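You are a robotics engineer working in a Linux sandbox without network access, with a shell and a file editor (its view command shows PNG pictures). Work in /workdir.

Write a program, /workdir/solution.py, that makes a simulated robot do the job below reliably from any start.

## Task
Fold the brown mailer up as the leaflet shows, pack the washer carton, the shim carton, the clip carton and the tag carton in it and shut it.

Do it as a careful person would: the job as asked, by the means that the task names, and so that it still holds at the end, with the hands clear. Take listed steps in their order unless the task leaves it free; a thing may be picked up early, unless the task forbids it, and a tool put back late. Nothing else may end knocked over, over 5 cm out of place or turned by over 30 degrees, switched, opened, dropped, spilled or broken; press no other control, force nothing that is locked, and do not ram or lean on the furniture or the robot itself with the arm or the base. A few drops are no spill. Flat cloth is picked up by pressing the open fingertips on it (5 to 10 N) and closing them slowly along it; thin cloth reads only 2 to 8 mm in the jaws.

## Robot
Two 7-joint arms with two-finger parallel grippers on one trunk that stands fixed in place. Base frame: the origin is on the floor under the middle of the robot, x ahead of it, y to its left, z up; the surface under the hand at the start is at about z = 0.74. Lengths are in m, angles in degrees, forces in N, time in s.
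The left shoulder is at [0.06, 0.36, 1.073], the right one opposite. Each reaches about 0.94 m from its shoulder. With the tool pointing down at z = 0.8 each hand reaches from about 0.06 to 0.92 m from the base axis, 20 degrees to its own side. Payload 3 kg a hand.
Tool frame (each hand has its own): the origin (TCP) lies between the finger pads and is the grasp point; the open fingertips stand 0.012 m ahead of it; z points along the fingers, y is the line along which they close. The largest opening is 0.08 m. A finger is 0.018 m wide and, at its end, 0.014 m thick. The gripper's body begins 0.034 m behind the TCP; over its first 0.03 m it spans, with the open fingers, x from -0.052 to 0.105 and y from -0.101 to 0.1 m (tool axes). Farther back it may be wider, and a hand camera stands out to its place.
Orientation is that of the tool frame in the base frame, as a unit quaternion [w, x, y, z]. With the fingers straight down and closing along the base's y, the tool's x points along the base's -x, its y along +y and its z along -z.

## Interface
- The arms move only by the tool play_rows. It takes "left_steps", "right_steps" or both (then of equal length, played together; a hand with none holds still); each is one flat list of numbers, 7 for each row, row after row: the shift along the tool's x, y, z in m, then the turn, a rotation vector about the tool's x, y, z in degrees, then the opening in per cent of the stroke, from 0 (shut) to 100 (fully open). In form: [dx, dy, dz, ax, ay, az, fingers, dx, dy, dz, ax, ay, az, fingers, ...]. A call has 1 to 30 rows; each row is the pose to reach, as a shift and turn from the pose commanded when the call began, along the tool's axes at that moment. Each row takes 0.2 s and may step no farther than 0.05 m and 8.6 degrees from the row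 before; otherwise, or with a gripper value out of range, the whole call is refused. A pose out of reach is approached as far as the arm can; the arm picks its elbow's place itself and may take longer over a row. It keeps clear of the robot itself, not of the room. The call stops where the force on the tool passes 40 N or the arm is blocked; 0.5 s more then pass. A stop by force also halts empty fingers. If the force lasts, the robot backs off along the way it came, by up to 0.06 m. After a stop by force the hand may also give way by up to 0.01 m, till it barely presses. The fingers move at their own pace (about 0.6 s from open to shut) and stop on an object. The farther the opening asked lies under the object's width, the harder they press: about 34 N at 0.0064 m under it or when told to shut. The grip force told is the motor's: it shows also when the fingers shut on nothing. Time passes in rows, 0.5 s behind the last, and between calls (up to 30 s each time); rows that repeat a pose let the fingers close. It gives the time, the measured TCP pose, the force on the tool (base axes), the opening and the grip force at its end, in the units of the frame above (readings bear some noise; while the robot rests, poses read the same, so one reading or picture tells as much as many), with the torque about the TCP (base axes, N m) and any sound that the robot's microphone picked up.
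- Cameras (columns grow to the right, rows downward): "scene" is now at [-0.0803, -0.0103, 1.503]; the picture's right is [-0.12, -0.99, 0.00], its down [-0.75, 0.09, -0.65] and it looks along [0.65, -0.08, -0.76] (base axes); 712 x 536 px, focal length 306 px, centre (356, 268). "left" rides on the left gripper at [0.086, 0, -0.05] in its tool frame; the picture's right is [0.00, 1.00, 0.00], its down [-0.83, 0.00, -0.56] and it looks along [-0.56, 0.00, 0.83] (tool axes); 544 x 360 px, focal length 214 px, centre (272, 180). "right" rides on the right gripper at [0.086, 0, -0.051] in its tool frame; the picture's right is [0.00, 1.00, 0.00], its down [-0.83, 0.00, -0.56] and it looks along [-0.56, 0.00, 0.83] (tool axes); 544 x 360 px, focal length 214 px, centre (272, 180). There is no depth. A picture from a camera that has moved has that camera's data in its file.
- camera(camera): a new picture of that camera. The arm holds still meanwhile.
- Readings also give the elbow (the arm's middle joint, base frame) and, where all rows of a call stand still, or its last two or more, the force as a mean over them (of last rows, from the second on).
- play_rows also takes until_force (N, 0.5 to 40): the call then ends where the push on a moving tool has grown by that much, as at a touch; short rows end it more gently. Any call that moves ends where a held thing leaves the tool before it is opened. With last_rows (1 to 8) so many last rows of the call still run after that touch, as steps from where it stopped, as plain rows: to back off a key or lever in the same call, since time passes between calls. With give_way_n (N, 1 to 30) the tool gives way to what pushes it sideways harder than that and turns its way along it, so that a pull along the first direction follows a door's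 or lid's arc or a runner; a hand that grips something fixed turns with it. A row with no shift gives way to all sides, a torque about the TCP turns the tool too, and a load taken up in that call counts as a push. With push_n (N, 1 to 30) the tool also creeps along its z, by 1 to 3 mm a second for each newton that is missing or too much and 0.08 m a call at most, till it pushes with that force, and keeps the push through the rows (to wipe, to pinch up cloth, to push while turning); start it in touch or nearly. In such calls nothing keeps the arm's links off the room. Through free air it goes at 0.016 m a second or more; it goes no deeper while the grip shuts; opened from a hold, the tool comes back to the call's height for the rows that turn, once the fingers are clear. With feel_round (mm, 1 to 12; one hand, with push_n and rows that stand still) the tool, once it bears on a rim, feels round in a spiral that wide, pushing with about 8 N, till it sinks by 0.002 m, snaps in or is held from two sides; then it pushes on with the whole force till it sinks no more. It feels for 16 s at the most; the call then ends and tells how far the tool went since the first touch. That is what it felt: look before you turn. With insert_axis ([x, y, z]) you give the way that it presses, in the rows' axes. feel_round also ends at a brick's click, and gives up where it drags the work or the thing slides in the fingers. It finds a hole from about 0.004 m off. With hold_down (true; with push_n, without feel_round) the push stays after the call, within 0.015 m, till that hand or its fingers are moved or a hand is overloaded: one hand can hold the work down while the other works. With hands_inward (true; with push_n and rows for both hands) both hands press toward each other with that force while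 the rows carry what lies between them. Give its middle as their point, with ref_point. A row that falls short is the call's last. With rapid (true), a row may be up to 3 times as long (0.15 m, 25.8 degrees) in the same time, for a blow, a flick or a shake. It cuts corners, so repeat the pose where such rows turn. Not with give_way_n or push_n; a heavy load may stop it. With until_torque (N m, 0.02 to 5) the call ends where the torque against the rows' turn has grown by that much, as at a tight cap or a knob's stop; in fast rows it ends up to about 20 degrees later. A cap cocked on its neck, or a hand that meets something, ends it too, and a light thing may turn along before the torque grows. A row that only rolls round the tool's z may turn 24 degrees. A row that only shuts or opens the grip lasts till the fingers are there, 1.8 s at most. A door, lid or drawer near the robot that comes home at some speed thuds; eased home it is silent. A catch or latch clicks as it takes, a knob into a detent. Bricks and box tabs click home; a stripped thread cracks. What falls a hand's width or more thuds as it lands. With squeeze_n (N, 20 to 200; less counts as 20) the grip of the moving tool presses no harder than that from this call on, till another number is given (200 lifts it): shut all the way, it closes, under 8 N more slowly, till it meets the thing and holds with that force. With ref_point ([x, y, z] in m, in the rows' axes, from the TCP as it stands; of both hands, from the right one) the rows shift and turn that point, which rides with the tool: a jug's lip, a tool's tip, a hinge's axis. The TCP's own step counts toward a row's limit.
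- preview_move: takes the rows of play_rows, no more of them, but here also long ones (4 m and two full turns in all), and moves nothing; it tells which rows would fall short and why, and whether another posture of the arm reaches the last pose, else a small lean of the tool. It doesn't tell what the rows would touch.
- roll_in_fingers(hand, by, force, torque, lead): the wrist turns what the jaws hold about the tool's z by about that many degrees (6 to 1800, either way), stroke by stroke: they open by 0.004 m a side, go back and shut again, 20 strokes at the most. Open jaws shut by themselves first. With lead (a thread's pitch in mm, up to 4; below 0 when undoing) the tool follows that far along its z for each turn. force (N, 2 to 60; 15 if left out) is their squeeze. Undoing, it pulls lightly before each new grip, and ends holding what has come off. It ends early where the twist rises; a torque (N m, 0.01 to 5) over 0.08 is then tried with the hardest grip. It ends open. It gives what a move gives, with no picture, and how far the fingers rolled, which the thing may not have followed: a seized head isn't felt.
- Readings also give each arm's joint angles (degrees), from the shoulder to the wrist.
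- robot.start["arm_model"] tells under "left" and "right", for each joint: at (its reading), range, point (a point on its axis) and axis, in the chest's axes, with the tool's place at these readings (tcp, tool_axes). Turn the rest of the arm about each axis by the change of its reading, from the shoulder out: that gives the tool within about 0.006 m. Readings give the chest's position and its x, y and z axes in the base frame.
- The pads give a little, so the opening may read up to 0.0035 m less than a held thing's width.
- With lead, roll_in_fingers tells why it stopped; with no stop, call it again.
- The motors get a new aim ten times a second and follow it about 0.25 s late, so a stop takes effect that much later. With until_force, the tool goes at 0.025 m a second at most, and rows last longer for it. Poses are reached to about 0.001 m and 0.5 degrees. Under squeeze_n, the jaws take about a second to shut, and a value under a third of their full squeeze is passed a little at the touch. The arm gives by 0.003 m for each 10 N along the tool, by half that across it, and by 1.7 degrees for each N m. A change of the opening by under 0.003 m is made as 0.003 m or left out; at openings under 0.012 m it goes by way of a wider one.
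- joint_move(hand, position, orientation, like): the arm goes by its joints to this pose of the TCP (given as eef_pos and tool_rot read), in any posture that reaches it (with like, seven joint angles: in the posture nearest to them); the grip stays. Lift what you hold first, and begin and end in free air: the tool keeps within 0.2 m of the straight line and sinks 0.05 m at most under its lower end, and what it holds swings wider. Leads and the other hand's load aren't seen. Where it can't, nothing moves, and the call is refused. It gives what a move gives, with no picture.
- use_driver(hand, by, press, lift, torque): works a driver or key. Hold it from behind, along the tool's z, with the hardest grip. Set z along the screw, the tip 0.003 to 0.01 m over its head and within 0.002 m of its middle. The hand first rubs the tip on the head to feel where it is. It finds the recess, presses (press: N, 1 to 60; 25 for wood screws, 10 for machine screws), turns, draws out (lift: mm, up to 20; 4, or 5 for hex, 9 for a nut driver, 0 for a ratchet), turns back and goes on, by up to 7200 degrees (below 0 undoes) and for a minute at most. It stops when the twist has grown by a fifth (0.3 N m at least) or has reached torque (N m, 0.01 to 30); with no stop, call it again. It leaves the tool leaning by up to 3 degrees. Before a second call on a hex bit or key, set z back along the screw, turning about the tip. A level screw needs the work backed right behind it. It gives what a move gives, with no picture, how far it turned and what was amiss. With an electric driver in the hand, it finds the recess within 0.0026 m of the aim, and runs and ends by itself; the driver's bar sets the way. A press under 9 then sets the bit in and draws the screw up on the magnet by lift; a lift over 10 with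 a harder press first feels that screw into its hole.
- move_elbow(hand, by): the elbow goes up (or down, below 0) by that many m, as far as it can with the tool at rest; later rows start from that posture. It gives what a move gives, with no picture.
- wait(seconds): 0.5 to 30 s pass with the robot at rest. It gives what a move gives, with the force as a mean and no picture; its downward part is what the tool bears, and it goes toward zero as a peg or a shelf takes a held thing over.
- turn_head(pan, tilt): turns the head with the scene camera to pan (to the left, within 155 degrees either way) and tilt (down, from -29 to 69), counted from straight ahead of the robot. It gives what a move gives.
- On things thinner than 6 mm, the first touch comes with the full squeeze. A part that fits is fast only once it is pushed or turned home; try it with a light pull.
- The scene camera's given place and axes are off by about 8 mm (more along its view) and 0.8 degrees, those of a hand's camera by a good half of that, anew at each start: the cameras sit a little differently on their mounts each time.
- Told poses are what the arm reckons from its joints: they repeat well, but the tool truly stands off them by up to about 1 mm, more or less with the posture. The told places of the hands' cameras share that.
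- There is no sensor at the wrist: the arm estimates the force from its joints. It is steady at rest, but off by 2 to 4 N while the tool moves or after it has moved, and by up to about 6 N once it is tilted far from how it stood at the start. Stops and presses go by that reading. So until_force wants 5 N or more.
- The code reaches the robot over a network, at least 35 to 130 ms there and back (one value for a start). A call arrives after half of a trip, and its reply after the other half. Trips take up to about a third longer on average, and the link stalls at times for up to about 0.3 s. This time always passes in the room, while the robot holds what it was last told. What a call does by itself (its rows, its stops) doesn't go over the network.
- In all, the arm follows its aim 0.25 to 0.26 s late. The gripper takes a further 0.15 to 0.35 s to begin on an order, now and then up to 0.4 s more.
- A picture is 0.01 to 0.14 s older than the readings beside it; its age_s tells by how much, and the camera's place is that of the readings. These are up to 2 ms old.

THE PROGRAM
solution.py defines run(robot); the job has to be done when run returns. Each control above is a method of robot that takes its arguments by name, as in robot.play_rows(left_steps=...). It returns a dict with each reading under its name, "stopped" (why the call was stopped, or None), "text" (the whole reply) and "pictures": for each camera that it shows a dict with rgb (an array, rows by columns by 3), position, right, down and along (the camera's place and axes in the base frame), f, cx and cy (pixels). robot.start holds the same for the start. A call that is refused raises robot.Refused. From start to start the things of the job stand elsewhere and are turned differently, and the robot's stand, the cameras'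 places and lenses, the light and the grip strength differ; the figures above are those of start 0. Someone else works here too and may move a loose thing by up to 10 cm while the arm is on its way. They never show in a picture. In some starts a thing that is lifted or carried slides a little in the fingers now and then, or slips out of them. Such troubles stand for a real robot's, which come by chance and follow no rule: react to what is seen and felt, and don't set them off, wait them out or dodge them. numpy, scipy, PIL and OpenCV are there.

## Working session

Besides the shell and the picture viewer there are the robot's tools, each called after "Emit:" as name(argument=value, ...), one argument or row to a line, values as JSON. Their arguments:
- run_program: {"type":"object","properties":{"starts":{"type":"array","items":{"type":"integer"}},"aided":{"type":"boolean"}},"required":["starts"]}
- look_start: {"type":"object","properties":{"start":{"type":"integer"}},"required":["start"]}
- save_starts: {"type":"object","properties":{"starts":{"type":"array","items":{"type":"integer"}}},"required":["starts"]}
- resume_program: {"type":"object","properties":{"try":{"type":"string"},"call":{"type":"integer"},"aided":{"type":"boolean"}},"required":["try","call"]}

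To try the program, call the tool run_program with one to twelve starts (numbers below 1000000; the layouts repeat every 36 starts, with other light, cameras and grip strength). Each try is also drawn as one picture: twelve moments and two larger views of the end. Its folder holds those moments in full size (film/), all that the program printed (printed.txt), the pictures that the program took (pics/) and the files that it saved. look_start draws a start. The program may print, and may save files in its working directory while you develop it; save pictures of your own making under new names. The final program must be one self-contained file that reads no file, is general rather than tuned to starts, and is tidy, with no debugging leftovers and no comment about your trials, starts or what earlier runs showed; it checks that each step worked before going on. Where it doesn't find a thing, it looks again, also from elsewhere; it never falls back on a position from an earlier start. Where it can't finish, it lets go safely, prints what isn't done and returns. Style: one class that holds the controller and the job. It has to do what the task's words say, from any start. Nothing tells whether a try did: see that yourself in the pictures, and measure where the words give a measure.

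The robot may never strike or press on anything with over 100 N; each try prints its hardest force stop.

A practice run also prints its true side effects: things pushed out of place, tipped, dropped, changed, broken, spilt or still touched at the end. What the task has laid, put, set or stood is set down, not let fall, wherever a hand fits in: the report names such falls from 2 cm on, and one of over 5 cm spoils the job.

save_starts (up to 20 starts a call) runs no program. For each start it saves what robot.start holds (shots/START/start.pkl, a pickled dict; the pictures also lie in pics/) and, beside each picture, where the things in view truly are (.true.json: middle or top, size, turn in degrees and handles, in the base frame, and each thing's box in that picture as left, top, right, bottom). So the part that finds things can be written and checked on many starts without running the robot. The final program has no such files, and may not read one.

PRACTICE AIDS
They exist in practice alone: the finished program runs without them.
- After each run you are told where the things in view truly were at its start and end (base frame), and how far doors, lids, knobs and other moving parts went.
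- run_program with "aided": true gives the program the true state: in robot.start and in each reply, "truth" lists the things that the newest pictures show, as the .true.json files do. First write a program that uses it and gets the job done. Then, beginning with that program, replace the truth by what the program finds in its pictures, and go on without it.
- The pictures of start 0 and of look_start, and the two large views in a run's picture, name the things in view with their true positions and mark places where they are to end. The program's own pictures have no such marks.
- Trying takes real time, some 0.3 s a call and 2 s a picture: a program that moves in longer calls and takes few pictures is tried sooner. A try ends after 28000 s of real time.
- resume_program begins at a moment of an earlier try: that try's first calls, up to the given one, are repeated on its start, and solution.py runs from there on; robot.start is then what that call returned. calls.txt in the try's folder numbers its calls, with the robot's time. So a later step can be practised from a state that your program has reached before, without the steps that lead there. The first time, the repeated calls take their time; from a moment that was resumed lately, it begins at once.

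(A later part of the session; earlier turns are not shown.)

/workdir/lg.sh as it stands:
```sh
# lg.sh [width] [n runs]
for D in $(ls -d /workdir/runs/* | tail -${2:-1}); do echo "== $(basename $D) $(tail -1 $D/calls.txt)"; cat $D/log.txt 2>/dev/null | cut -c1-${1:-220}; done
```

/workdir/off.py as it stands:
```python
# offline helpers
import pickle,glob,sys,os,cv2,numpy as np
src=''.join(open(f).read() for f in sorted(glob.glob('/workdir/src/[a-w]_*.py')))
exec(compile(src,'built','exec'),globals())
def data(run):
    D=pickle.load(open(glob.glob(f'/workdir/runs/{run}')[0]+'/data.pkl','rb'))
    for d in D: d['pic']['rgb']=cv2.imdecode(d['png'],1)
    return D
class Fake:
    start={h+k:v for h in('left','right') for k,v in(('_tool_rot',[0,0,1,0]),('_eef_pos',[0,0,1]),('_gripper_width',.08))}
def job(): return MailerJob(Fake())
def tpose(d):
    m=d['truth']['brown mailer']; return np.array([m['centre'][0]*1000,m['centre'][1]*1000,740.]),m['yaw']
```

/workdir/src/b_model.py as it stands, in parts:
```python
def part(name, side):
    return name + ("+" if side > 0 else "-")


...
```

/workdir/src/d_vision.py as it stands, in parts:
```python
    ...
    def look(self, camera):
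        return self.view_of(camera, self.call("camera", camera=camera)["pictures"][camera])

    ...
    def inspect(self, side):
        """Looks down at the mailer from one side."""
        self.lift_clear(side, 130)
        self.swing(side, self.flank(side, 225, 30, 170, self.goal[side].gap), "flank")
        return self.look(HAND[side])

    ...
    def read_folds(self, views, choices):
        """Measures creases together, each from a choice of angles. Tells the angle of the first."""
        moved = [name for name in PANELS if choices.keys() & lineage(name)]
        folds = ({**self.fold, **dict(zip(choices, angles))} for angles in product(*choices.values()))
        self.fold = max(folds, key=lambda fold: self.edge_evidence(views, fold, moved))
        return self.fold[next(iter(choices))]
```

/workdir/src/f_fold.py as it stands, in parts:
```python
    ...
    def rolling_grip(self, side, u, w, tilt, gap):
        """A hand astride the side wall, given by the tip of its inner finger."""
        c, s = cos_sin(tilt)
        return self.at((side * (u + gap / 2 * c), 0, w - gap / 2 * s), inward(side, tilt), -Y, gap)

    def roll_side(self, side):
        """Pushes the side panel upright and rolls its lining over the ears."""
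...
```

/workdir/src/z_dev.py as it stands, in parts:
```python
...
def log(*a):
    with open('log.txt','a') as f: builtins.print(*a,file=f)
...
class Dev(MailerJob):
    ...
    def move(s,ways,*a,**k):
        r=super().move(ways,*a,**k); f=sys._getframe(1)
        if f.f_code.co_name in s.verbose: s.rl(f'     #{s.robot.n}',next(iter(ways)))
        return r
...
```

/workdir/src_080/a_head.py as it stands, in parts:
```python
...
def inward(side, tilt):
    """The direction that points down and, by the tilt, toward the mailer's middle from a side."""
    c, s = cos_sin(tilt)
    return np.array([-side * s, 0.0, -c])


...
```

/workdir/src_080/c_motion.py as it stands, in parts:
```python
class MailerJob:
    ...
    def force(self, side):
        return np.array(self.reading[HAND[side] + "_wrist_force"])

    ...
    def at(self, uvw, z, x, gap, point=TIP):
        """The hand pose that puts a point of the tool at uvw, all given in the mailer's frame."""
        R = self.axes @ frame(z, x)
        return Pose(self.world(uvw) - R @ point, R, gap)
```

```bash
cd /workdir; awk '/raise_side\[-1\]/{f=1} f{print}' runs/088_start140/log.txt | cut -c1-200 | head -75
```

```text
387 #200 raise_side[-1]->None hold[1.0, 70.1, 51.6] | m[0, -1, 2] 0 t0 bw=90 fw=90 low=41 rbe=90 rfe=90 riw=89 row=90 rwt=90
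   read side-=42/41
     #208 [90.3, 99.2, 48.8] tab u57.2 w9.0 tip[-82.6, 24.3] g36.4 F[2, -1, 2] G0.8 H[0, 0, 3]
     #209 [90.3, 99.1, 59.9] tab u68.2 w3.6 tip[-88.0, 24.7] g29.2 F[2, 0, -2] G2.4 H[0, 0, 4]
     #210 [90.4, 69.5, 110.5] tab u91.4 w3.0 tip[-95.6, 26.7] g11.6 F[0, -2, 4] G20.0 H[4, 0, 2]
     #211 [90.1, 67.5, 112.5] tab u91.5 w3.3 tip[-94.7, 26.1] g9.2 F[1, -2, 3] G20.3 H[3, 0, 1]
     #212 [89.4, 72.1, 101.3] tab u84.0 w3.3 tip[-94.2, 25.4] g15.0 F[4, -1, 0] G2.1 H[-1, 0, 1]
     #213 [89.4, 72.2, 101.2] tab u84.0 w3.3 tip[-93.6, 22.5] g15.0 F[4, -6, 13] G1.9 H[-1, 0, 0]
     #214 [89.5, 71.8, 102.1] tab u84.6 w3.3 tip[-94.0, 22.5] g13.9 F[1, -5, 13] G19.9 H[-1, 0, 0]
     #215 [89.5, 71.7, 102.1] tab u84.5 w3.3 tip[-93.9, 22.5] g13.9 F[2, -7, 17] G3.0 H[-1, 1, 0]
     #216 [89.5, 71.6, 102.3] tab u84.6 w3.3 tip[-94.2, 24.7] g14.6 F[3, -2, -1] G1.3 H[-1, 1, 0]
     #217 [89.5, 71.7, 102.1] tab u84.5 w3.3 tip[-93.5, 22.5] g14.3 F[3, -5, 14] G0.7 H[-1, 1, 0]
     #218 [89.5, 71.6, 102.4] tab u84.7 w3.3 tip[-93.8, 22.5] g13.9 F[1, -4, 14] G17.9 H[-1, 2, 0]
     #219 [89.5, 71.6, 102.4] tab u84.7 w3.3 tip[-93.5, 22.5] g13.9 F[2, -6, 18] G3.3 H[-1, 2, 0]
     #220 [89.5, 71.4, 102.5] tab u84.6 w3.3 tip[-94.5, 24.4] g14.6 F[4, -2, -1] G0.8 H[-1, 1, 2]
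     #221 [89.5, 71.5, 102.5] tab u84.7 w3.3 tip[-93.9, 22.6] g14.6 F[2, -4, 9] G0.7 H[-1, 2, 1]
     #222 [89.5, 71.3, 103.0] tab u85.0 w3.3 tip[-94.1, 22.6] g13.6 F[2, -4, 10] G19.8 H[-1, 2, 1]
     #223 [89.5, 71.1, 103.3] tab u85.2 w3.3 tip[-94.1, 22.6] g13.3 F[1, -6, 15] G19.7 H[-1, 2, 1]
     #224 [89.5, 70.9, 103.6] tab u85.3 w3.3 tip[-94.9, 24.8] g15.0 F[4, -1, 0] G1.1 H[-2, 0, 0]
     #225 [89.5, 71.1, 103.4] tab u85.3 w3.3 tip[-94.3, 22.6] g14.6 F[1, -6, 16] G0.3 H[-2, 1, -1]
     #226 [89.6, 70.4, 104.9] tab u86.2 w3.2 tip[-94.2, 22.6] g12.6 F[0, -4, 15] G20.0 H[-2, 1, 0]
     #227 [89.6, 70.4, 105.0] tab u86.3 w3.2 tip[-94.1, 22.6] g12.9 F[-1, -6, 20] G0.6 H[-2, 2, 0]
     #228 [89.6, 70.1, 105.3] tab u86.3 w3.3 tip[-94.9, 24.4] g13.3 F[5, 0, -2] G1.2 H[0, 0, 2]
     #229 [89.6, 70.2, 105.2] tab u86.3 w3.3 tip[-94.5, 22.9] g13.3 F[2, -5, 11] G1.7 H[-2, 1, 0]
     #230 [89.7, 69.9, 105.9] tab u86.8 w3.2 tip[-94.7, 22.9] g12.2 F[2, -5, 11] G19.9 H[-2, 1, 0]
     #231 [89.6, 70.5, 105.4] tab u86.8 w3.2 tip[-94.4, 22.8] g13.3 F[2, -5, 15] G0.0 H[-2, 1, 0]
     #232 [89.7, 69.8, 106.1] tab u86.9 w3.2 tip[-94.9, 24.6] g13.3 F[2, 0, 0] G0.2 H[-1, 0, 1]
     #233 [89.7, 70.0, 105.9] tab u86.9 w3.2 tip[-94.4, 22.7] g13.3 F[0, -4, 19] G0.2 H[0, 1, -1]
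     #234 [89.8, 69.7, 107.1] tab u87.9 w3.2 tip[-94.6, 22.7] g11.2 F[-1, -5, 19] G20.4 H[0, 1, 0]
     #235 [89.8, 70.5, 106.5] tab u88.1 w3.1 tip[-94.5, 22.6] g13.3 F[0, -6, 23] G0.2 H[0, 1, 0]
     #236 [89.8, 69.6, 107.3] tab u88.0 w3.2 tip[-95.2, 24.7] g13.3 F[2, 0, -1] G0.1 H[-1, -1, 0]
     #238 [89.7, 69.6, 107.2] tab u87.9 w3.2 tip[-185.2, 140.2] g25.5 F[1, -1, -1] G0.0 H[1, -1, 1]
460 #238 lock_side[-1]->False hold[1.0, 70.1, 51.6] | m[0, -1, 1] 0 t0 bw=90 fw=90 liw=107 low=90 lwt=70 rbe=90 rfe=90 riw=89 row=90 rwt=90
   read side-=90/90
     #245 [88.6, 71.4, 78.4] tab u59.5 w12.4 tip[-82.3, 23.7] g36.0 F[1, 0, 0] G0.1 H[2, 0, 1]
     #246 [89.1, 76.1, 89.6] tab u75.5 w4.6 tip[-89.3, 24.8] g24.8 F[-1, 0, -2] G0.6 H[2, 1, 2]
     #247 [90.4, 69.6, 110.4] tab u91.4 w3.0 tip[-94.6, 26.1] g11.6 F[0, 0, 1] G19.8 H[2, 0, 4]
     #248 [90.1, 68.5, 111.5] tab u91.5 w3.2 tip[-94.2, 25.4] g9.2 F[0, -1, 1] G15.6 H[2, 0, 3]
     #249 [89.5, 71.5, 102.3] tab u84.5 w3.3 tip[-93.3, 24.6] g14.3 F[1, -1, -1] G5.3 H[1, 1, 2]
     #250 [89.5, 71.2, 103.2] tab u85.2 w3.3 tip[-93.4, 22.6] g13.6 F[-2, -2, 11] G18.1 H[1, 2, 2]
     #251 [89.5, 71.1, 103.5] tab u85.4 w3.3 tip[-93.5, 22.6] g13.3 F[-2, -2, 11] G18.1 H[0, 1, 2]
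     #252 [89.6, 70.9, 103.8] tab u85.5 w3.3 tip[-93.5, 22.6] g13.3 F[-2, -4, 16] G17.5 H[1, 1, 2]
     #253 [89.6, 70.7, 104.0] tab u85.5 w3.3 tip[-93.8, 24.8] g14.3 F[2, -1, -1] G0.0 H[2, 0, 2]
     #254 [89.5, 71.6, 102.8] tab u85.1 w3.2 tip[-92.9, 22.4] g14.3 F[0, -5, 14] G0.1 H[1, 1, 1]
     #255 [89.6, 70.9, 103.7] tab u85.4 w3.3 tip[-93.3, 22.5] g13.3 F[-1, -2, 15] G19.9 H[1, 2, -1]
     #256 [89.7, 70.7, 103.9] tab u85.4 w3.3 tip[-92.9, 22.5] g13.6 F[-2, -4, 19] G1.1 H[1, 1, 1]
     #257 [89.6, 70.8, 103.8] tab u85.4 w3.3 tip[-93.4, 24.4] g13.6 F[1, 0, -2] G1.3 H[2, 0, 2]
     #258 [89.5, 70.9, 103.6] tab u85.3 w3.3 tip[-92.9, 22.7] g13.9 F[-1, -3, 10] G1.6 H[1, -1, 1]
     #259 [89.6, 70.6, 104.4] tab u85.8 w3.3 tip[-93.2, 22.7] g12.9 F[0, -4, 12] G17.7 H[1, 0, 1]
     #260 [89.9, 70.2, 104.8] tab u85.8 w3.2 tip[-92.9, 22.6] g13.6 F[-2, -5, 15] G1.2 H[0, 0, -1]
     #261 [89.6, 70.4, 104.6] tab u85.8 w3.3 tip[-93.5, 24.4] g13.6 F[2, 1, -3] G1.2 H[1, -1, 1]
     #262 [89.6, 71.1, 103.8] tab u85.7 w3.2 tip[-92.9, 22.6] g13.6 F[-1, -3, 15] G1.5 H[1, 0, -1]
     #263 [89.6, 70.2, 105.2] tab u86.3 w3.3 tip[-93.2, 22.6] g12.6 F[-2, -3, 16] G20.3 H[1, 1, -1]
     #264 [90.4, 69.8, 105.8] tab u86.5 w3.1 tip[-92.2, 22.8] g13.6 F[-3, -4, 20] G0.3 H[1, 1, -2]
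     #265 [89.6, 70.1, 105.4] tab u86.4 w3.3 tip[-93.1, 24.8] g13.6 F[1, 0, -1] G0.3 H[1, 1, -1]
     #266 [89.6, 70.6, 104.9] tab u86.4 w3.2 tip[-92.9, 22.6] g13.6 F[1, -4, 10] G0.5 H[1, 1, -1]
     #267 [89.8, 69.6, 107.3] tab u88.0 w3.2 tip[-94.0, 22.7] g11.6 F[-1, -3, 14] G19.6 H[1, 0, 0]
     #268 [90.4, 69.3, 108.5] tab u89.0 w3.1 tip[-92.9, 22.6] g13.3 F[-4, -5, 19] G0.0 H[2, 2, -1]
     #269 [89.6, 70.3, 104.9] tab u86.1 w3.3 tip[-93.4, 24.8] g13.3 F[1, -1, -2] G0.8 H[0, 2, 1]
     #270 [89.6, 71.3, 103.6] tab u85.7 w3.2 tip[-92.9, 22.5] g13.9 F[-1, -7, 19] G1.6 H[0, 3, 0]
     #271 [89.6, 70.6, 104.4] tab u85.8 w3.3 tip[-93.3, 22.6] g12.9 F[-1, -4, 20] G19.7 H[0, 2, 0]
     #272 [89.6, 71.4, 103.7] tab u85.9 w3.2 tip[-92.9, 22.5] g13.6 F[-2, -8, 24] G1.0 H[0, 3, 0]
     #273 [89.6, 70.5, 104.4] tab u85.7 w3.3 tip[-93.3, 24.6] g13.6 F[1, 0, -1] G0.9 H[0, 3, 0]
     #275 [51.9, 53.1, 63.5] tab u72.4 w70.6 tip[-183.3, 139.7] g24.5 F[2, 1, -1] G0.1 H[1, 1, -2]
534 #275 lock_side[-1]->False hold[1.0, 70.1, 51.6] | m[-1, -1, 3] 0 t1 bw=90 fw=90 liw=64 low=52 lwt=53 rbe=90 rfe=90 riw=89 row=90 rwt=90
   read side-=54/52
     #282 [87.5, 69.2, 80.7] tab u59.9 w13.4 tip[-82.7, 23.9] g37.1 F[1, -2, 1] G0.1 H[1, 1, -2]
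     #283 [88.5, 74.1, 86.3] tab u70.0 w7.0 tip[-88.3, 25.0] g30.3 F[0, -1, 0] G0.8 H[2, 1, -1]
     #284 [90.4, 69.1, 110.9] tab u91.4 w3.1 tip[-95.8, 25.8] g11.6 F[0, -2, 3] G19.5 H[3, 0, -3]
     #285 [90.1, 66.8, 113.1] tab u91.5 w3.3 tip[-94.9, 25.2] g9.2 F[2, -1, -1] G15.9 H[2, 1, 0]
     #286 [89.6, 70.2, 105.1] tab u86.2 w3.3 tip[-94.6, 25.2] g14.6 F[3, -1, -1] G0.9 H[0, 0, 0]
     #287 [89.6, 70.3, 105.0] tab u86.2 w3.3 tip[-94.1, 22.6] g14.6 F[3, -4, 9] G0.0 H[0, 1, 0]
     #288 [90.0, 70.8, 109.3] tab u91.5 w2.9 tip[-94.6, 22.6] g9.2 F[0, -3, 12] G20.1 H[2, -1, -2]
   note #289 lock_side: {'heard': 'click, click'}
     #289 [89.8, 86.0, 94.4] tab u91.5 w1.1 tip[-93.7, 21.0] g13.3 F[1, -3, 11] G0.1 H[2, -1, -2]
```

```bash
cd /workdir; awk '/raise_side\[1\]/{f=1} f{print}' runs/088_start145/log.txt | cut -c1-200 | head -60
```

```text
273 #155 raise_side[1]->None hold[-1.0, -57.7, 56.8] | m[1, -1, 4] -0 t2 bw=85 fw=88 lbe=-27 rfe=92
   read side+=45/85
     #163 [90.4, 97.4, 47.8] tab u54.5 w10.8 tip[81.9, 26.0] g37.3 F[3, -1, 5] G1.8 H[-2, -1, -1]
     #164 [90.4, 97.8, 59.6] tab u66.5 w4.3 tip[87.9, 26.3] g30.8 F[3, 0, 2] G1.7 H[-4, -1, -2]
     #165 [90.4, 70.1, 109.9] tab u91.4 w2.9 tip[96.0, 27.6] g11.9 F[5, 1, 7] G17.7 H[-4, 0, -2]
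     #166 [90.3, 69.9, 110.1] tab u91.4 w3.0 tip[95.0, 26.8] g9.4 F[3, 0, 3] G21.1 H[-4, 0, -2]
     #167 [89.7, 72.8, 99.5] tab u82.8 w3.3 tip[93.9, 26.4] g15.1 F[2, -1, 3] G2.0 H[-1, -1, 0]
     #168 [89.4, 73.2, 99.3] tab u83.0 w3.3 tip[93.7, 22.5] g15.7 F[2, -3, 13] G3.0 H[1, 1, -3]
     #169 [89.5, 71.6, 102.4] tab u84.7 w3.3 tip[94.1, 22.4] g13.9 F[3, -1, 13] G20.0 H[1, 1, -2]
     #170 [89.8, 71.0, 103.0] tab u84.7 w3.3 tip[93.7, 22.1] g14.2 F[2, -2, 15] G3.5 H[1, 1, -3]
     #171 [89.7, 71.6, 101.8] tab u84.0 w3.3 tip[94.3, 25.7] g14.6 F[0, 1, 1] G2.0 H[-1, 0, 0]
     #172 [89.5, 71.9, 101.6] tab u84.1 w3.3 tip[93.5, 22.0] g14.8 F[3, -4, 11] G1.9 H[0, 1, -2]
     #173 [89.5, 71.8, 102.1] tab u84.6 w3.3 tip[93.8, 22.1] g14.2 F[2, -5, 10] G18.9 H[0, 1, -2]
     #174 [89.5, 71.7, 102.2] tab u84.6 w3.3 tip[93.6, 22.3] g14.8 F[4, -6, 16] G3.2 H[0, 2, -3]
     #175 [89.3, 73.2, 99.4] tab u83.1 w3.3 tip[94.5, 26.5] g15.1 F[0, 0, 1] G1.9 H[-1, 0, 2]
     #176 [89.4, 73.2, 99.4] tab u83.1 w3.3 tip[93.9, 22.7] g15.5 F[1, -4, 12] G2.3 H[0, -1, -2]
     #177 [90.0, 69.5, 106.4] tab u86.9 w3.2 tip[94.6, 22.5] g12.2 F[3, -2, 10] G21.2 H[-2, -1, -1]
     #178 [90.2, 69.6, 106.2] tab u86.8 w3.2 tip[94.3, 22.3] g13.1 F[3, -3, 14] G0.0 H[-1, -1, -1]
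     #179 [89.6, 69.9, 105.8] tab u86.6 w3.3 tip[94.3, 25.8] g13.5 F[2, 0, 2] G0.9 H[-1, -1, 2]
     #180 [90.0, 70.2, 105.5] tab u86.6 w3.2 tip[93.9, 22.3] g13.5 F[5, -7, 15] G0.4 H[1, 0, -2]
     #181 [89.8, 69.7, 106.3] tab u87.0 w3.2 tip[94.1, 22.3] g12.4 F[5, -6, 22] G21.8 H[-3, -1, 1]
     #182 [90.1, 69.7, 106.5] tab u87.2 w3.2 tip[93.4, 22.2] g13.3 F[2, -1, 19] G0.0 H[-1, -1, -2]
     #183 [89.7, 69.8, 106.4] tab u87.2 w3.2 tip[94.3, 25.6] g13.7 F[1, 1, 2] G0.6 H[-1, -1, 2]
     #184 [89.9, 69.9, 106.2] tab u87.1 w3.2 tip[94.0, 22.3] g13.7 F[2, -3, 11] G0.8 H[-1, 0, -1]
     #185 [90.4, 69.9, 110.1] tab u91.4 w3.0 tip[94.9, 22.5] g9.4 F[6, -1, 12] G21.4 H[-3, 0, -1]
     #186 [90.4, 69.0, 109.7] tab u90.0 w3.1 tip[94.1, 22.2] g13.3 F[6, -4, 17] G0.0 H[-3, -1, -2]
     #187 [89.7, 69.7, 106.4] tab u87.1 w3.2 tip[94.7, 25.9] g13.5 F[0, 0, 0] G0.5 H[0, -1, 0]
     #188 [90.0, 70.0, 106.0] tab u87.0 w3.1 tip[93.7, 22.3] g13.9 F[3, -4, 18] G1.2 H[0, 0, -2]
     #189 [90.2, 69.0, 108.6] tab u88.8 w3.1 tip[94.5, 22.3] g11.2 F[6, -3, 17] G22.5 H[-1, 1, -2]
     #190 [90.4, 69.1, 109.6] tab u90.0 w3.1 tip[93.9, 22.2] g13.3 F[6, -3, 21] G0.0 H[-2, 1, -2]
     #191 [89.9, 69.4, 109.1] tab u89.8 w3.1 tip[94.4, 25.9] g13.5 F[0, 2, 0] G0.5 H[-2, 0, 0]
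     #193 [89.8, 69.5, 108.9] tab u89.7 w3.1 tip[184.8, 140.8] g24.5 F[1, 0, 2] G0.0 H[-1, -1, 0]
345 #193 lock_side[1]->False hold[-1.0, -57.7, 56.8] | m[0, 0, 4] -0 t1 bw=85 fw=89 lbe=-27 riw=109 row=90 rwt=70
   read side+=90/90
     #200 [90.4, 68.4, 79.7] tab u57.6 w12.5 tip[81.6, 24.7] g37.1 F[1, 1, 2] G1.1 H[-2, 0, 0]
     #201 [90.4, 74.6, 86.8] tab u70.8 w5.6 tip[88.1, 24.1] g29.2 F[5, 3, 0] G2.5 H[-3, 0, 2]
     #202 [90.4, 69.0, 111.0] tab u91.5 w3.1 tip[95.8, 25.0] g11.5 F[8, 1, 2] G21.6 H[-8, 0, -1]
     #203 [90.4, 67.3, 112.6] tab u91.4 w3.3 tip[94.6, 24.9] g9.2 F[6, 1, 3] G17.2 H[-8, 0, -2]
     #204 [89.7, 70.7, 103.7] tab u85.2 w3.3 tip[94.4, 25.4] g13.5 F[-1, -1, 2] G4.3 H[-3, 0, 2]
     #205 [89.8, 70.6, 104.0] tab u85.4 w3.3 tip[94.0, 22.7] g13.7 F[2, -3, 13] G3.7 H[0, 1, -3]
     #206 [89.6, 70.2, 105.3] tab u86.4 w3.2 tip[94.4, 22.3] g12.8 F[2, -2, 12] G20.2 H[0, 2, -2]
     #207 [89.7, 70.0, 105.5] tab u86.4 w3.3 tip[94.0, 22.2] g13.1 F[2, -2, 17] G1.1 H[0, 1, -4]
     #208 [89.6, 70.0, 105.6] tab u86.5 w3.3 tip[94.8, 25.0] g13.1 F[0, -1, 1] G0.7 H[-1, 1, 1]
     #209 [89.6, 70.1, 105.5] tab u86.5 w3.3 tip[94.4, 22.3] g13.1 F[1, -4, 14] G1.3 H[-1, 2, -2]
     #210 [89.7, 69.7, 106.6] tab u87.3 w3.2 tip[94.6, 22.3] g12.2 F[2, -2, 14] G22.0 H[-2, 2, 0]
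     #211 [89.7, 70.3, 106.2] tab u87.5 w3.1 tip[94.5, 22.3] g13.1 F[1, -4, 18] G0.1 H[-2, 2, -1]
     #212 [89.7, 69.7, 106.8] tab u87.5 w3.2 tip[94.8, 24.9] g13.1 F[0, 0, 0] G0.1 H[-1, 2, 0]
     #213 [89.8, 70.0, 106.4] tab u87.4 w3.2 tip[94.4, 22.2] g13.1 F[2, -4, 13] G0.0 H[-1, 2, -2]
     #214 [90.4, 70.6, 109.5] tab u91.5 w2.9 tip[95.3, 22.2] g9.4 F[3, -3, 12] G21.9 H[-3, 1, -2]
     #215 [90.0, 69.4, 109.3] tab u90.0 w3.1 tip[95.1, 22.2] g13.3 F[4, -3, 17] G0.0 H[-3, 1, -3]
     #216 [89.9, 69.4, 109.2] tab u89.9 w3.1 tip[94.7, 24.8] g13.3 F[0, -1, 1] G0.1 H[-1, 0, 0]
     #217 [89.8, 69.8, 108.9] tab u90.0 w3.1 tip[94.3, 22.1] g13.3 F[1, -5, 16] G0.1 H[0, 1, -2]
     #218 [90.4, 70.3, 109.8] tab u91.5 w2.9 tip[95.3, 22.2] g9.4 F[4, -6, 18] G21.8 H[-1, 0, -2]
   note #219 lock_side: {'heard': 'click, click'}
     #219 [90.4, 91.0, 89.4] tab u91.5 w0.4 tip[94.2, 20.0] g13.3 F[2, -2, 14] G0.0 H[0, -1, -1]
     #220 [90.4, 91.0, 89.4] tab u91.5 w0.4 tip[94.1, 20.0] g13.3 F[2, -4, 20] G0.1 H[0, 0, -1]
     #221 [89.6, 89.9, 89.4] tab u90.2 w0.7 tip[95.0, 24.8] g13.3 F[2, 1, 1] G0.1 H[0, -2, 0]
     #223 [89.6, 89.9, 89.4] tab u90.2 w0.7 tip[185.3, 139.6] g25.4 F[0, 1, 0] G0.1 H[-1, -1, 1]
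404 #223 lock_side[1]->True hold[-1.0, -57.7, 56.8] | m[0, 0, 4] -0 t1 bw=88 fw=90 lbe=-27 riw=89 row=90 rwt=90
STAGE 4 True #223
```

```bash
cd /workdir; cat res.py; cat src/z_dev.py; cat r3.txt | head -40; sed -n 200,214p runs/088_start140/calls.txt
```

```text
# res.py RUN:CALL[,RUN:CALL...] 'code' : build a solution.py that resumes from the job state after that call
import sys,glob,os
from off import *
from numpy import array,float32
S={}
for rc in sys.argv[1].split(','):
    run,n=rc.split(':'); n=int(n); d=glob.glob(f'runs/{run}')[0]
    t=[float(l.split()[1]) for l in open(d+'/calls.txt') if l.split()[0]==str(n)][0]
    A=eval(open(d+'/states.txt').read()); S[t]=(n,A[max(k for k in A if k<=n)])
code=sys.argv[2]
if os.path.exists(code): code=open(code).read()
open('src/x3.py','w').write("from numpy import array,float32\ndef main(j):\n    S="+repr(S)+"\n    j.robot.n,st=S[min(S,key=lambda t:abs(t-j.reading['t']))]\n    restore(j,st)\n"+"".join("    "+l+"\n" for l in code.split("\n")))
os.system('sh mk.sh x3')

import traceback, builtins, pickle, sys, copy, base64, zlib
def log(*a):
    with open('log.txt','a') as f: builtins.print(*a,file=f)
def print(*a):
    e=sys.exc_info()[1]; log(*a,*([[f.name for f in traceback.extract_tb(e.__traceback__) if f.name not in('g','<lambda>','persist')]] if e else []))
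def short(k): return ''.join(w[0] for w in k.split())
class Dev(MailerJob):
    def __init__(s,robot):
        s.T={}; s.data=[]; s.states={}; s.tag=''; super().__init__(robot); s.truth(robot.start)
    def truth(s,r):
        tr=r.get('truth') or []
        if isinstance(tr,dict): tr=tr.get('things',[])
        s.fresh={t['name'].replace('brown mailer ',''):t for t in tr} or getattr(s,'fresh',{}); s.T.update(s.fresh)
    def call(s,c,**a):
        r=super().call(c,**a); s.truth(r)
        ex={k:v for k,v in r.items() if not (k.startswith(('left_','right_','chest','head')) or 'allow a turn' in k or k in ('t','text','stopped','truth','pictures','arm_model','taken','stops so far'))}
        if ex: log('   note #%d %s:'%(s.robot.n,[f.name for f in traceback.extract_stack() if f.name not in('call','move','g','jaws','swing','look','snap')][-1]),str(ex).replace('out of reach, approached as far as the arm can','OOR').replace('; the commanded pose is now the measured one','')[:170])
        return r
    def snap(s,cam,tag=''):
        r=s.call('camera',camera=cam); p=dict(r['pictures'][cam]); rgb=p.pop('rgb')
        s.data.append(dict(cam=cam,tag=tag,pic=p,png=cv2.imencode('.png',rgb)[1],truth=dict(s.T),tfold=s.tfold(),tint=s.tint[cam].copy(),locked=list(s.locked),n=s.robot.n,fresh=list(s.fresh),fold=dict(s.fold),origin=s.origin.copy(),yaw=s.yaw,mount=s.mount[cam].copy()))
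        return r['pictures'][cam]
    def save(s): pickle.dump(s.data,open('data.pkl','wb')); open('states.txt','w').write(repr({n:{k:(base64.b64encode(zlib.compress(np.packbits(v).tobytes())) if k=='free' else v) for k,v in st.items()} for n,st in s.states.items()}))
    def true_pose(s):
        m=s.T['brown mailer']; return np.array([m['centre'][0]*1000,m['centre'][1]*1000,TABLE]),m['yaw']
    def note(s,tag,*sides):
        o=''
        for h in sides:
            p=s.measured(h); o+=f" {HAND[h][0]}:{np.round(s.local(p.p+p.R@TIP),1).tolist()} g{p.gap:.1f} F{np.round(s.force(h)@s.axes).astype(int).tolist()}"
        m=s.T.get('brown mailer')
        if m:
            a=' '.join(f"{short(k)}={v['now']:.0f}" for k,v in sorted(s.fresh.items()) if 'now' in v and abs(v['now'])>1.5)
            o+=f" | m{np.round(s.local(np.array(m['centre'])*1000)).astype(int).tolist()} {wrap(m['yaw']-s.yaw):.0f} t{m['tilt']} {a}"
        log(f"{s.reading['t']:.0f} {tag}{o}")
    def rl(s,tag,h):
        t=s.tfold(); p=s.measured(h); a=[t.get(part(n,h),0) for n in('side','rim','lining')]
        u=98+63*np.cos(np.radians(a[0]))+7*np.cos(np.radians(a[0]+a[1]))+63.9*np.cos(np.radians(sum(a))); w=1.5+63*np.sin(np.radians(a[0]))+7*np.sin(np.radians(a[0]+a[1]))+63.9*np.sin(np.radians(sum(a)))
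        log(f"{tag} {a} tab u{u:.1f} w{w:.1f} tip{np.round(s.local(p.p+p.R@TIP),1)[::2].tolist()} g{p.gap:.1f} F{np.round(s.force(h)@s.axes).astype(int).tolist()} G{s.reading[HAND[h]+'_grasp_force']} H{np.round(s.force(-h)@s.axes).astype(int).tolist()}")
    def move(s,ways,*a,**k):
        r=super().move(ways,*a,**k); f=sys._getframe(1)
        if f.f_code.co_name in s.verbose: s.rl(f'     #{s.robot.n}',next(iter(ways)))
        return r
    verbose=('lock_side',)
    def joints(s,h): log('    j',HAND[h],np.round(s.reading[HAND[h]+'_joint angles']).astype(int).tolist())
    def look(s,cam):
        return s.view_of(cam,s.snap(cam,sys._getframe(1).f_code.co_name+'<'+sys._getframe(2).f_code.co_name+'<'+sys._getframe(3).f_code.co_name+'<'+sys._getframe(4).f_code.co_name))
    def tfold(s):
        o={}
        for k in PANELS:
            n=k.rstrip('+-'); n={'front':'front wall','back':'back wall','tuck':'tuck flap','wing':'lid wing','side':'outer wall','rim':'wall top','lining':'inner wall'}.get(n,n)
            n={'+':'right ','-':'left '}.get(k[-1],'')+n
            if n in s.T: o[k]=s.T[n]['now']
        return o
    def read_folds(s,views,ch):
        r=super().read_folds(views,ch); t=s.tfold(); log('   read',*[f"{n}={s.fold[n]:.0f}/{t.get(n,np.nan):.0f}" for n in ch]); return r
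    def locate(s,views):
        try: r=super().locate(views); log(f"   locate {r:.1f} bare/agree {s.bare[0]}/{s.bare[1]} {s.err()}"); return r
        except Setback: log(f"   locate FAIL {s.bare} {s.err()}"); raise
    def match_mailer(s,v):
        r=super().match_mailer(v); log('   match %.2f'%r[0]); return r
    def persist(s,stage):
        r=super().persist(stage); s.state(''); log(f'STAGE {s.k} {r} #{s.robot.n}'); s.k+=1; return r
    k=0
    def err(s):
        if 'brown mailer' not in s.T: return ''
        o,y=s.true_pose(); return f"err{np.round((s.origin-o)@s.axes,1)[:2].tolist()} {wrap(s.yaw-y):.1f}"
    def spot_carton(s,name,view,*a):
        r=super().spot_carton(name,view,*a); t=s.T.get(name+' carton')
        if sys._getframe(1).f_code.co_name in('note_carton',):
            log(f"   spot {name} {r[0]:.2f}",*([np.round(r[1].p[:2]-np.array(t['centre'][:2])*1000,1),round(wrap(r[1].yaw-t['yaw'],180))] if r[1] and t else []))
        return r
_tc=trace_carton
def trace_carton(name,view,carton):
    r=_tc(name,view,carton); t=sys._getframe(1).f_locals['self'].T.get(name+' carton')
    log(f"   spot {name} {r[0]:.2f} traced",*([np.round(r[1].p[:2]-np.array(t['centre'][:2])*1000,1),round(wrap(r[1].yaw-t['yaw'],180))] if t else [])); return r
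def traced(name):
    f=getattr(Dev,name)
    def g(s,*a,**k):
        s.calls0=s.ncalls(); r=f(s,*a,**k); arg=[x for x in a if isinstance(x,(str,int))]
        t=s.T.get(str(arg[0])+' carton') if arg else None
        s.note(f"#{s.ncalls()} {name}{arg}->{r}"+(f" c{np.round(s.local(np.array(t['centre'])*1000)).astype(int).tolist()} {wrap(t['yaw']-s.yaw,180):.0f} t{t['tilt']}" if t else '')+(f" hold{np.round(s.hold,1).tolist()}" if s.hold else '')); s.state(name); return r
    setattr(Dev,name,g)
Dev.ncalls=lambda s:s.robot.n
def state(s,name):
    s.states[s.robot.n]={k:copy.deepcopy(getattr(s,k)) for k in 'origin yaw fold hold edge left bench free mount tint cartons slot sounds locked goal T'.split()}
Dev.state=state
class Counted:
    def __init__(s,r): s.r=r; s.n=0; s.start=r.start; s.Refused=r.Refused
    def __getattr__(s,k):
        def f(**a): s.n+=1; return getattr(s.r,k)(**a)
        return f
for n in 'survey slide_blank park fork_front raise_back crease_back fold_ear raise_side lock_side stow fold_tuck fold_wing clamp stand_lid shut_lid recover slide_box'.split(): traced(n)
def restore(j,st):
    for k,v in st.items():
        if k=='free': v=np.unpackbits(np.frombuffer(zlib.decompress(base64.b64decode(v)),np.uint8))[:MAP[...,0].size].reshape(MAP.shape[:2])>0
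        if k=='T': v={**v,**j.T}
        if k=='goal': v={h:shifted(j.goal[h],gap=v[h].gap) for h in v}
        setattr(j,k,v)
def run(robot):
    j=Dev(Counted(robot))
    try: main(j)
    except Setback as e: log('SETBACK',e,[f.name for f in traceback.extract_tb(e.__traceback__) if f.name!='g'][2:],'#',j.robot.n); j.snap('scene','fail'); j.note('fail',LEFT,RIGHT); j.joints(LEFT); j.joints(RIGHT)
    except Exception: log('CRASH','\n'.join(l[:160] for l in traceback.format_exc().split('\n') if '^^' not in l)[-900:])
    finally: j.save()
j.k=2; mv=j.move; cnt={}
def slip(h,up):
    j.jaws(h,12)
    if up: mv({h:shifted(j.goal[h],up*Z)})
    j.jaws(h,0)
def move(*a,**k):
    r=mv(*a,**k); f=sys._getframe(1).f_code.co_name; key=(j.k,f); cnt[key]=n=cnt.get(key,0)+1
    if key+(n,) in((2,'crease_back',1),(4,'lock_side',4),(6,'roll_side',3),(5,'fold_ear',2)): raise Setback('injected')
    if key+(n,)==(3,'fold_ear',5): log('inject lose'); slip(LEFT,35)
    if key+(n,) in((4,'raise_side',1),(6,'raise_side',1)): log('inject slip'); slip(j.hold[0],0)
    return r
j.move=move
j.work(j.stages()[2:8])
200 387.3 s play_rows
201 388.1 s play_rows
202 389.6 s joint_move
203 389.7 s camera
204 389.8 s camera
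205 394.4 s play_rows
206 396.6 s play_rows
207 398.8 s play_rows
208 401.2 s play_rows
209 403.1 s play_rows
210 405.5 s play_rows
211 407.3 s play_rows
212 408.8 s play_rows
213 411.1 s play_rows
214 413.5 s play_rows
```

```bash
cd /workdir; cp -r src src_088; cat > r4.txt <<'E'
side=-j.hold[0]
j.verbose=('main',)
j.read_folds([j.inspect(side), j.look("scene")], {part("side", side): range(0, 95, 3)})
j.roll_side(side)
middle=94.5
def astride(w, gap, tilt=0.0, out=0.0):
    return j.at((side * (middle + out), 0, w), inward(side, tilt), -Y, gap)
way = ((49, 70, 20, 55), (55, 52, 10, 46), (62, 38, 3, 39), (64, 24, 0, 37))
j.move({side: [j.rolling_grip(side, *stage) for stage in way]}, step=6)
for w in (17,16,15,14):
    j.move({side: astride(25, 30, -10, -6.5)}, step=4, twist=4, dwell=3)
    unloaded = j.force(-side)
    j.move({side: astride(25, 0, -10, 1)}, step=2, dwell=5)
    j.move({side: astride(25, 0)}, twist=3, dwell=2)
    middle -= np.clip((j.force(-side) - unloaded) @ j.axes @ (side * X) / 2.5, -4, 4)
    j.move({side: astride(21, 0)}, step=2, dwell=2)
    j.move({side: astride(w, 0)}, step=2, dwell=2)
    j.move({side: astride(w, 13)}, dwell=5)
    if j.sounds.count("click") >= 2:
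        j.move({side: astride(12, 13)}, step=2, dwell=8)
        break
    j.move({side: astride(25, 13)}, step=3)
log('clicks', j.sounds)
E
python3 res.py 088_start140:200,088_start145:155 r4.txt
```

```text
(no output)
```

Emit:
resume_program(
  try="088_start140",
  call=200,
  aided=true,
)

```text
start 140: the program ran to its end; ended at 416 s after 15 calls; force stops 0; side effects: mailer front is still touched; mailer left roll is still touched; picture: runs/089_start140/film.png
truly, at the start (base frame, m): brown mailer middle [0.552, -0.06, 0.741], turned -122.0 degrees; washer carton middle [0.678, 0.296, 0.749], turned 62.0 degrees; brown mailer inside top [0.556, -0.062, 0.743], turned -122.0 degrees; shim carton middle [0.707, 0.213, 0.749], turned 153.0 degrees; clip carton middle [0.521, -0.32, 0.749], turned -119.0 degrees; tag carton middle [0.72, -0.339, 0.749], turned 77.0 degrees; brown mailer right lid wing middle [0.648, -0.248, 0.741], turned to 0.0 degrees (shut 90.0, open 0.0); brown mailer right back ear middle [0.565, -0.21, 0.741], turned to 0.0 degrees (shut 90.0, open 0.0); knurled nut middle [0.538, -0.415, 0.749], turned -90.0 degrees; brown mailer right wall top middle [0.466, -0.2, 0.741], turned to 0.0 degrees (shut 90.0, open 0.0); brown mailer right outer wall middle [0.484, -0.171, 0.741], turned to -0.0 degrees (shut 90.0, open 0.0); brown mailer right inner wall middle [0.448, -0.23, 0.741], turned to 0.0 degrees (shut 90.0, open 0.0); brown mailer lid middle [0.705, -0.154, 0.741], turned to -0.0 degrees (shut 90.0, open 0.0); heel block middle [0.698, -0.42, 0.75], turned -90.0 degrees; clamp strap middle [0.613, -0.45, 0.746], turned -90.0 degrees; brown mailer back wall middle [0.63, -0.107, 0.741], turned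 to -0.0 degrees (shut 90.0, open 0.0)
truly, at the end (base frame, m): brown mailer middle [0.491, -0.001, 0.741], turned -89.0 degrees; washer carton middle [0.708, 0.292, 0.749], turned 0.0 degrees; brown mailer inside top [0.495, -0.001, 0.743], turned -89.0 degrees; shim carton middle [0.707, 0.213, 0.749], turned 153.0 degrees; clip carton middle [0.52, -0.327, 0.749], turned -180.0 degrees; brown mailer left inner wall middle [0.49, 0.09, 0.773], turned to 90.8 degrees (shut 90.0, open 0.0); brown mailer left outer wall middle [0.49, 0.097, 0.773], turned to 90.2 degrees (shut 90.0, open 0.0); brown mailer left back ear middle [0.523, 0.094, 0.772], turned to 90.0 degrees (shut 90.0, open 0.0); brown mailer left wall top middle [0.49, 0.093, 0.805], turned to 89.6 degrees (shut 90.0, open 0.0); brown mailer left front ear middle [0.457, 0.093, 0.772], turned to 89.8 degrees (shut 90.0, open 0.0); brown mailer right wall top middle [0.493, -0.096, 0.805], turned to 90.2 degrees (shut 90.0, open 0.0); brown mailer right inner wall middle [0.493, -0.093, 0.773], turned to 89.2 degrees (shut 90.0, open 0.0); brown mailer right outer wall middle [0.493, -0.1, 0.773], turned to 89.6 degrees (shut 90.0, open 0.0); brown mailer front wall middle [0.432, -0.002, 0.773], turned to 90.0 degrees (shut 90.0, open 0.0); brown mailer right back ear middle [0.526, -0.096, 0.772], turned to 89.5 degrees (shut 90.0, open 0.0); brown mailer back wall middle [0.551, 0.0, 0.773], turned to 89.5 degrees (shut 90.0, open 0.0)
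truly, parts that move: brown mailer right lid wing turns from 90 (shut) to 0 (open) degrees: 0 at the start, -1.7 to 0.1 on the way, 0.1 at the end; brown mailer right back ear turns from 90 (shut) to 0 (open) degrees: 0 at the start, -65.4 to 153.2 on the way, 89.5 at the end; brown mailer right wall top turns from 90 (shut) to 0 (open) degrees: 0 at the start, 0 to 99.4 on the way, 90.2 at the end; brown mailer right outer wall turns from 90 (shut) to 0 (open) degrees: -0 at the start, -0 to 90.4 on the way, 89.6 at the end; brown mailer right inner wall turns from 90 (shut) to 0 (open) degrees: 0 at the start, 0 to 110.9 on the way, 89.2 at the end; brown mailer lid turns from 90 (shut) to 0 (open) degrees: -0 at the start, -73.7 to 1.2 on the way, -17.4 at the end; brown mailer back wall turns from 90 (shut) to 0 (open) degrees: -0 at the start, -1.3 to 117.2 on the way, 89.5 at the end; brown mailer right front ear turns from 90 (shut) to 0 (open) degrees: -0 at the start, -0 to 151.2 on the way, 89.5 at the end
```

Emit:
resume_program(
  try="088_start145",
  call=155,
  aided=true,
)

```text
start 145: the program ran to its end; ended at 301 s after 15 calls; force stops 0; side effects: mailer front is still touched; mailer right side is still touched; mailer right roll is still touched; picture: runs/090_start145/film.png
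truly, at the start (base frame, m): brown mailer middle [0.471, -0.068, 0.741], turned -81.0 degrees; washer carton middle [0.541, 0.259, 0.749], turned -9.0 degrees; brown mailer inside top [0.475, -0.067, 0.743], turned -81.0 degrees; shim carton middle [0.729, 0.132, 0.749], turned 34.0 degrees; clip carton middle [0.507, -0.363, 0.749], turned 49.0 degrees; tag carton middle [0.604, -0.283, 0.749], turned 141.0 degrees; brown mailer right inner wall middle [0.503, -0.264, 0.741], turned to 0.0 degrees (shut 90.0, open 0.0); brown mailer right wall top middle [0.497, -0.23, 0.741], turned to 0.0 degrees (shut 90.0, open 0.0); brown mailer right outer wall middle [0.492, -0.196, 0.741], turned to -0.0 degrees (shut 90.0, open 0.0); brown mailer right back ear middle [0.579, -0.173, 0.741], turned to 0.0 degrees (shut 90.0, open 0.0); knurled nut middle [0.488, -0.465, 0.749], turned -90.0 degrees; heel block middle [0.648, -0.47, 0.75], turned -90.0 degrees; clamp strap middle [0.563, -0.5, 0.746], turned -90.0 degrees; brown mailer right front ear middle [0.402, -0.201, 0.741], turned to -0.0 degrees (shut 90.0, open 0.0); brown mailer left inner wall middle [0.44, 0.129, 0.741], turned to 0.0 degrees (shut 90.0, open 0.0); brown mailer left back ear middle [0.54, 0.066, 0.741], turned to 0.0 degrees (shut 90.0, open 0.0)
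truly, at the end (base frame, m): brown mailer middle [0.443, -0.044, 0.744], turned -90.0 degrees; washer carton middle [0.539, 0.289, 0.749], turned 0.0 degrees; brown mailer inside top [0.447, -0.044, 0.746], turned -90.0 degrees; shim carton middle [0.729, 0.132, 0.749], turned 34.0 degrees; clip carton middle [0.505, -0.376, 0.749], turned 0.0 degrees; tag carton middle [0.657, -0.283, 0.749], turned -180.0 degrees; brown mailer right inner wall middle [0.444, -0.137, 0.774], turned to 89.9 degrees (shut 90.0, open 0.0); brown mailer right outer wall middle [0.444, -0.143, 0.773], turned to 90.4 degrees (shut 90.0, open 0.0); brown mailer right wall top middle [0.444, -0.14, 0.805], turned to 90.5 degrees (shut 90.0, open 0.0); brown mailer right front ear middle [0.411, -0.14, 0.772], turned to 90.0 degrees (shut 90.0, open 0.0); brown mailer right back ear middle [0.478, -0.14, 0.773], turned to 90.0 degrees (shut 90.0, open 0.0); brown mailer front wall middle [0.384, -0.046, 0.775], turned to 89.7 degrees (shut 90.0, open 0.0); brown mailer left outer wall middle [0.442, 0.086, 0.748], turned to 0.2 degrees (shut 90.0, open 0.0); brown mailer back wall middle [0.503, -0.045, 0.776], turned to 88.0 degrees (shut 90.0, open 0.0); brown mailer right lid wing middle [0.528, -0.157, 0.858], turned to 0.9 degrees (shut 90.0, open 0.0); brown mailer left wall top middle [0.441, 0.12, 0.749], turned to -0.0 degrees (shut 90.0, open 0.0)
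truly, parts that move: brown mailer right inner wall turns from 90 (shut) to 0 (open) degrees: 0 at the start, 0 to 111.1 on the way, 89.9 at the end; brown mailer right wall top turns from 90 (shut) to 0 (open) degrees: 0 at the start, 0 to 98.3 on the way, 90.5 at the end; brown mailer right outer wall turns from 90 (shut) to 0 (open) degrees: -0 at the start, -0 to 90.4 on the way, 90.4 at the end; brown mailer right back ear turns from 90 (shut) to 0 (open) degrees: 0 at the start, -63 to 157 on the way, 90 at the end; brown mailer right front ear turns from 90 (shut) to 0 (open) degrees: -0 at the start, -0 to 156.7 on the way, 90 at the end; brown mailer left inner wall turns from 90 (shut) to 0 (open) degrees: 0 at the start, 0 to 0 on the way, -0 at the end; brown mailer left back ear turns from 90 (shut) to 0 (open) degrees: 0 at the start, -34 to 0.3 on the way, -26.7 at the end; brown mailer right lid wing turns from 90 (shut) to 0 (open) degrees: 0 at the start, 0 to 2.1 on the way, 0.9 at the end
```

```bash
cd /workdir; sh lg.sh 150 2
```

```text
== 089_start140 215 415.5 s play_rows
   read side-=42/41
     #208 [90.3, 99.2, 49.2] tab u57.6 w8.7 tip[-82.4, 24.3] g36.0 F[2, -1, 2] G0.5 H[-1, 0, 3]
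     #209 [90.2, 99.0, 60.2] tab u68.4 w3.6 tip[-88.2, 24.9] g29.2 F[3, 0, -2] G2.8 H[0, 1, 3]
     #210 [90.4, 70.9, 109.2] tab u91.5 w2.8 tip[-96.0, 26.6] g11.6 F[0, -4, 4] G19.5 H[2, 0, 3]
     #211 [90.0, 70.6, 109.4] tab u91.4 w2.9 tip[-94.8, 25.9] g9.2 F[2, -2, 2] G16.0 H[2, 0, 3]
     #212 [90.0, 71.1, 109.0] tab u91.5 w2.9 tip[-94.7, 25.8] g9.2 F[2, -5, 12] G15.8 H[2, 0, 3]
   note #213 main: {'heard': 'click, click'}
     #213 [90.0, 80.3, 100.1] tab u91.5 w1.8 tip[-94.4, 24.6] g9.5 F[1, -6, 19] G15.9 H[2, 1, 2]
     #214 [89.6, 80.2, 99.0] tab u90.2 w1.9 tip[-94.6, 24.6] g13.6 F[1, -1, 0] G0.0 H[1, 1, 2]
     #215 [90.2, 89.6, 90.8] tab u91.4 w0.6 tip[-93.2, 20.5] g13.6 F[1, -5, 20] G0.1 H[1, 2, 2]
clicks click, click
== 090_start145 170 301.1 s play_rows
   read side+=45/85
     #163 [90.4, 97.5, 48.2] tab u55.0 w10.5 tip[81.7, 24.9] g37.6 F[2, 0, 4] G1.8 H[-1, -1, -1]
     #164 [90.4, 98.3, 60.8] tab u68.3 w3.6 tip[88.2, 25.0] g29.5 F[1, 1, 0] G4.4 H[-3, -2, 1]
     #165 [90.4, 70.1, 110.0] tab u91.5 w2.9 tip[96.2, 26.8] g11.7 F[5, 0, 4] G21.6 H[-3, 0, -2]
     #166 [90.4, 68.9, 111.1] tab u91.5 w3.1 tip[94.9, 26.5] g9.4 F[3, 1, 4] G17.2 H[-4, 0, -1]
     #167 [90.4, 69.7, 110.4] tab u91.5 w3.0 tip[94.8, 25.7] g9.4 F[6, -3, 11] G17.1 H[-3, 1, -2]
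     #168 [90.4, 79.5, 100.8] tab u91.4 w1.8 tip[94.4, 24.2] g9.5 F[10, -3, 18] G17.2 H[-3, 1, -2]
   note #169 main: {'heard': 'click, click'}
     #169 [89.6, 79.5, 99.8] tab u90.3 w1.9 tip[95.4, 24.6] g13.3 F[0, -1, 2] G0.0 H[0, 1, -1]
     #170 [90.4, 90.5, 89.9] tab u91.5 w0.5 tip[93.1, 20.0] g14.0 F[3, -3, 21] G1.2 H[0, 3, -2]
clicks click, click
```

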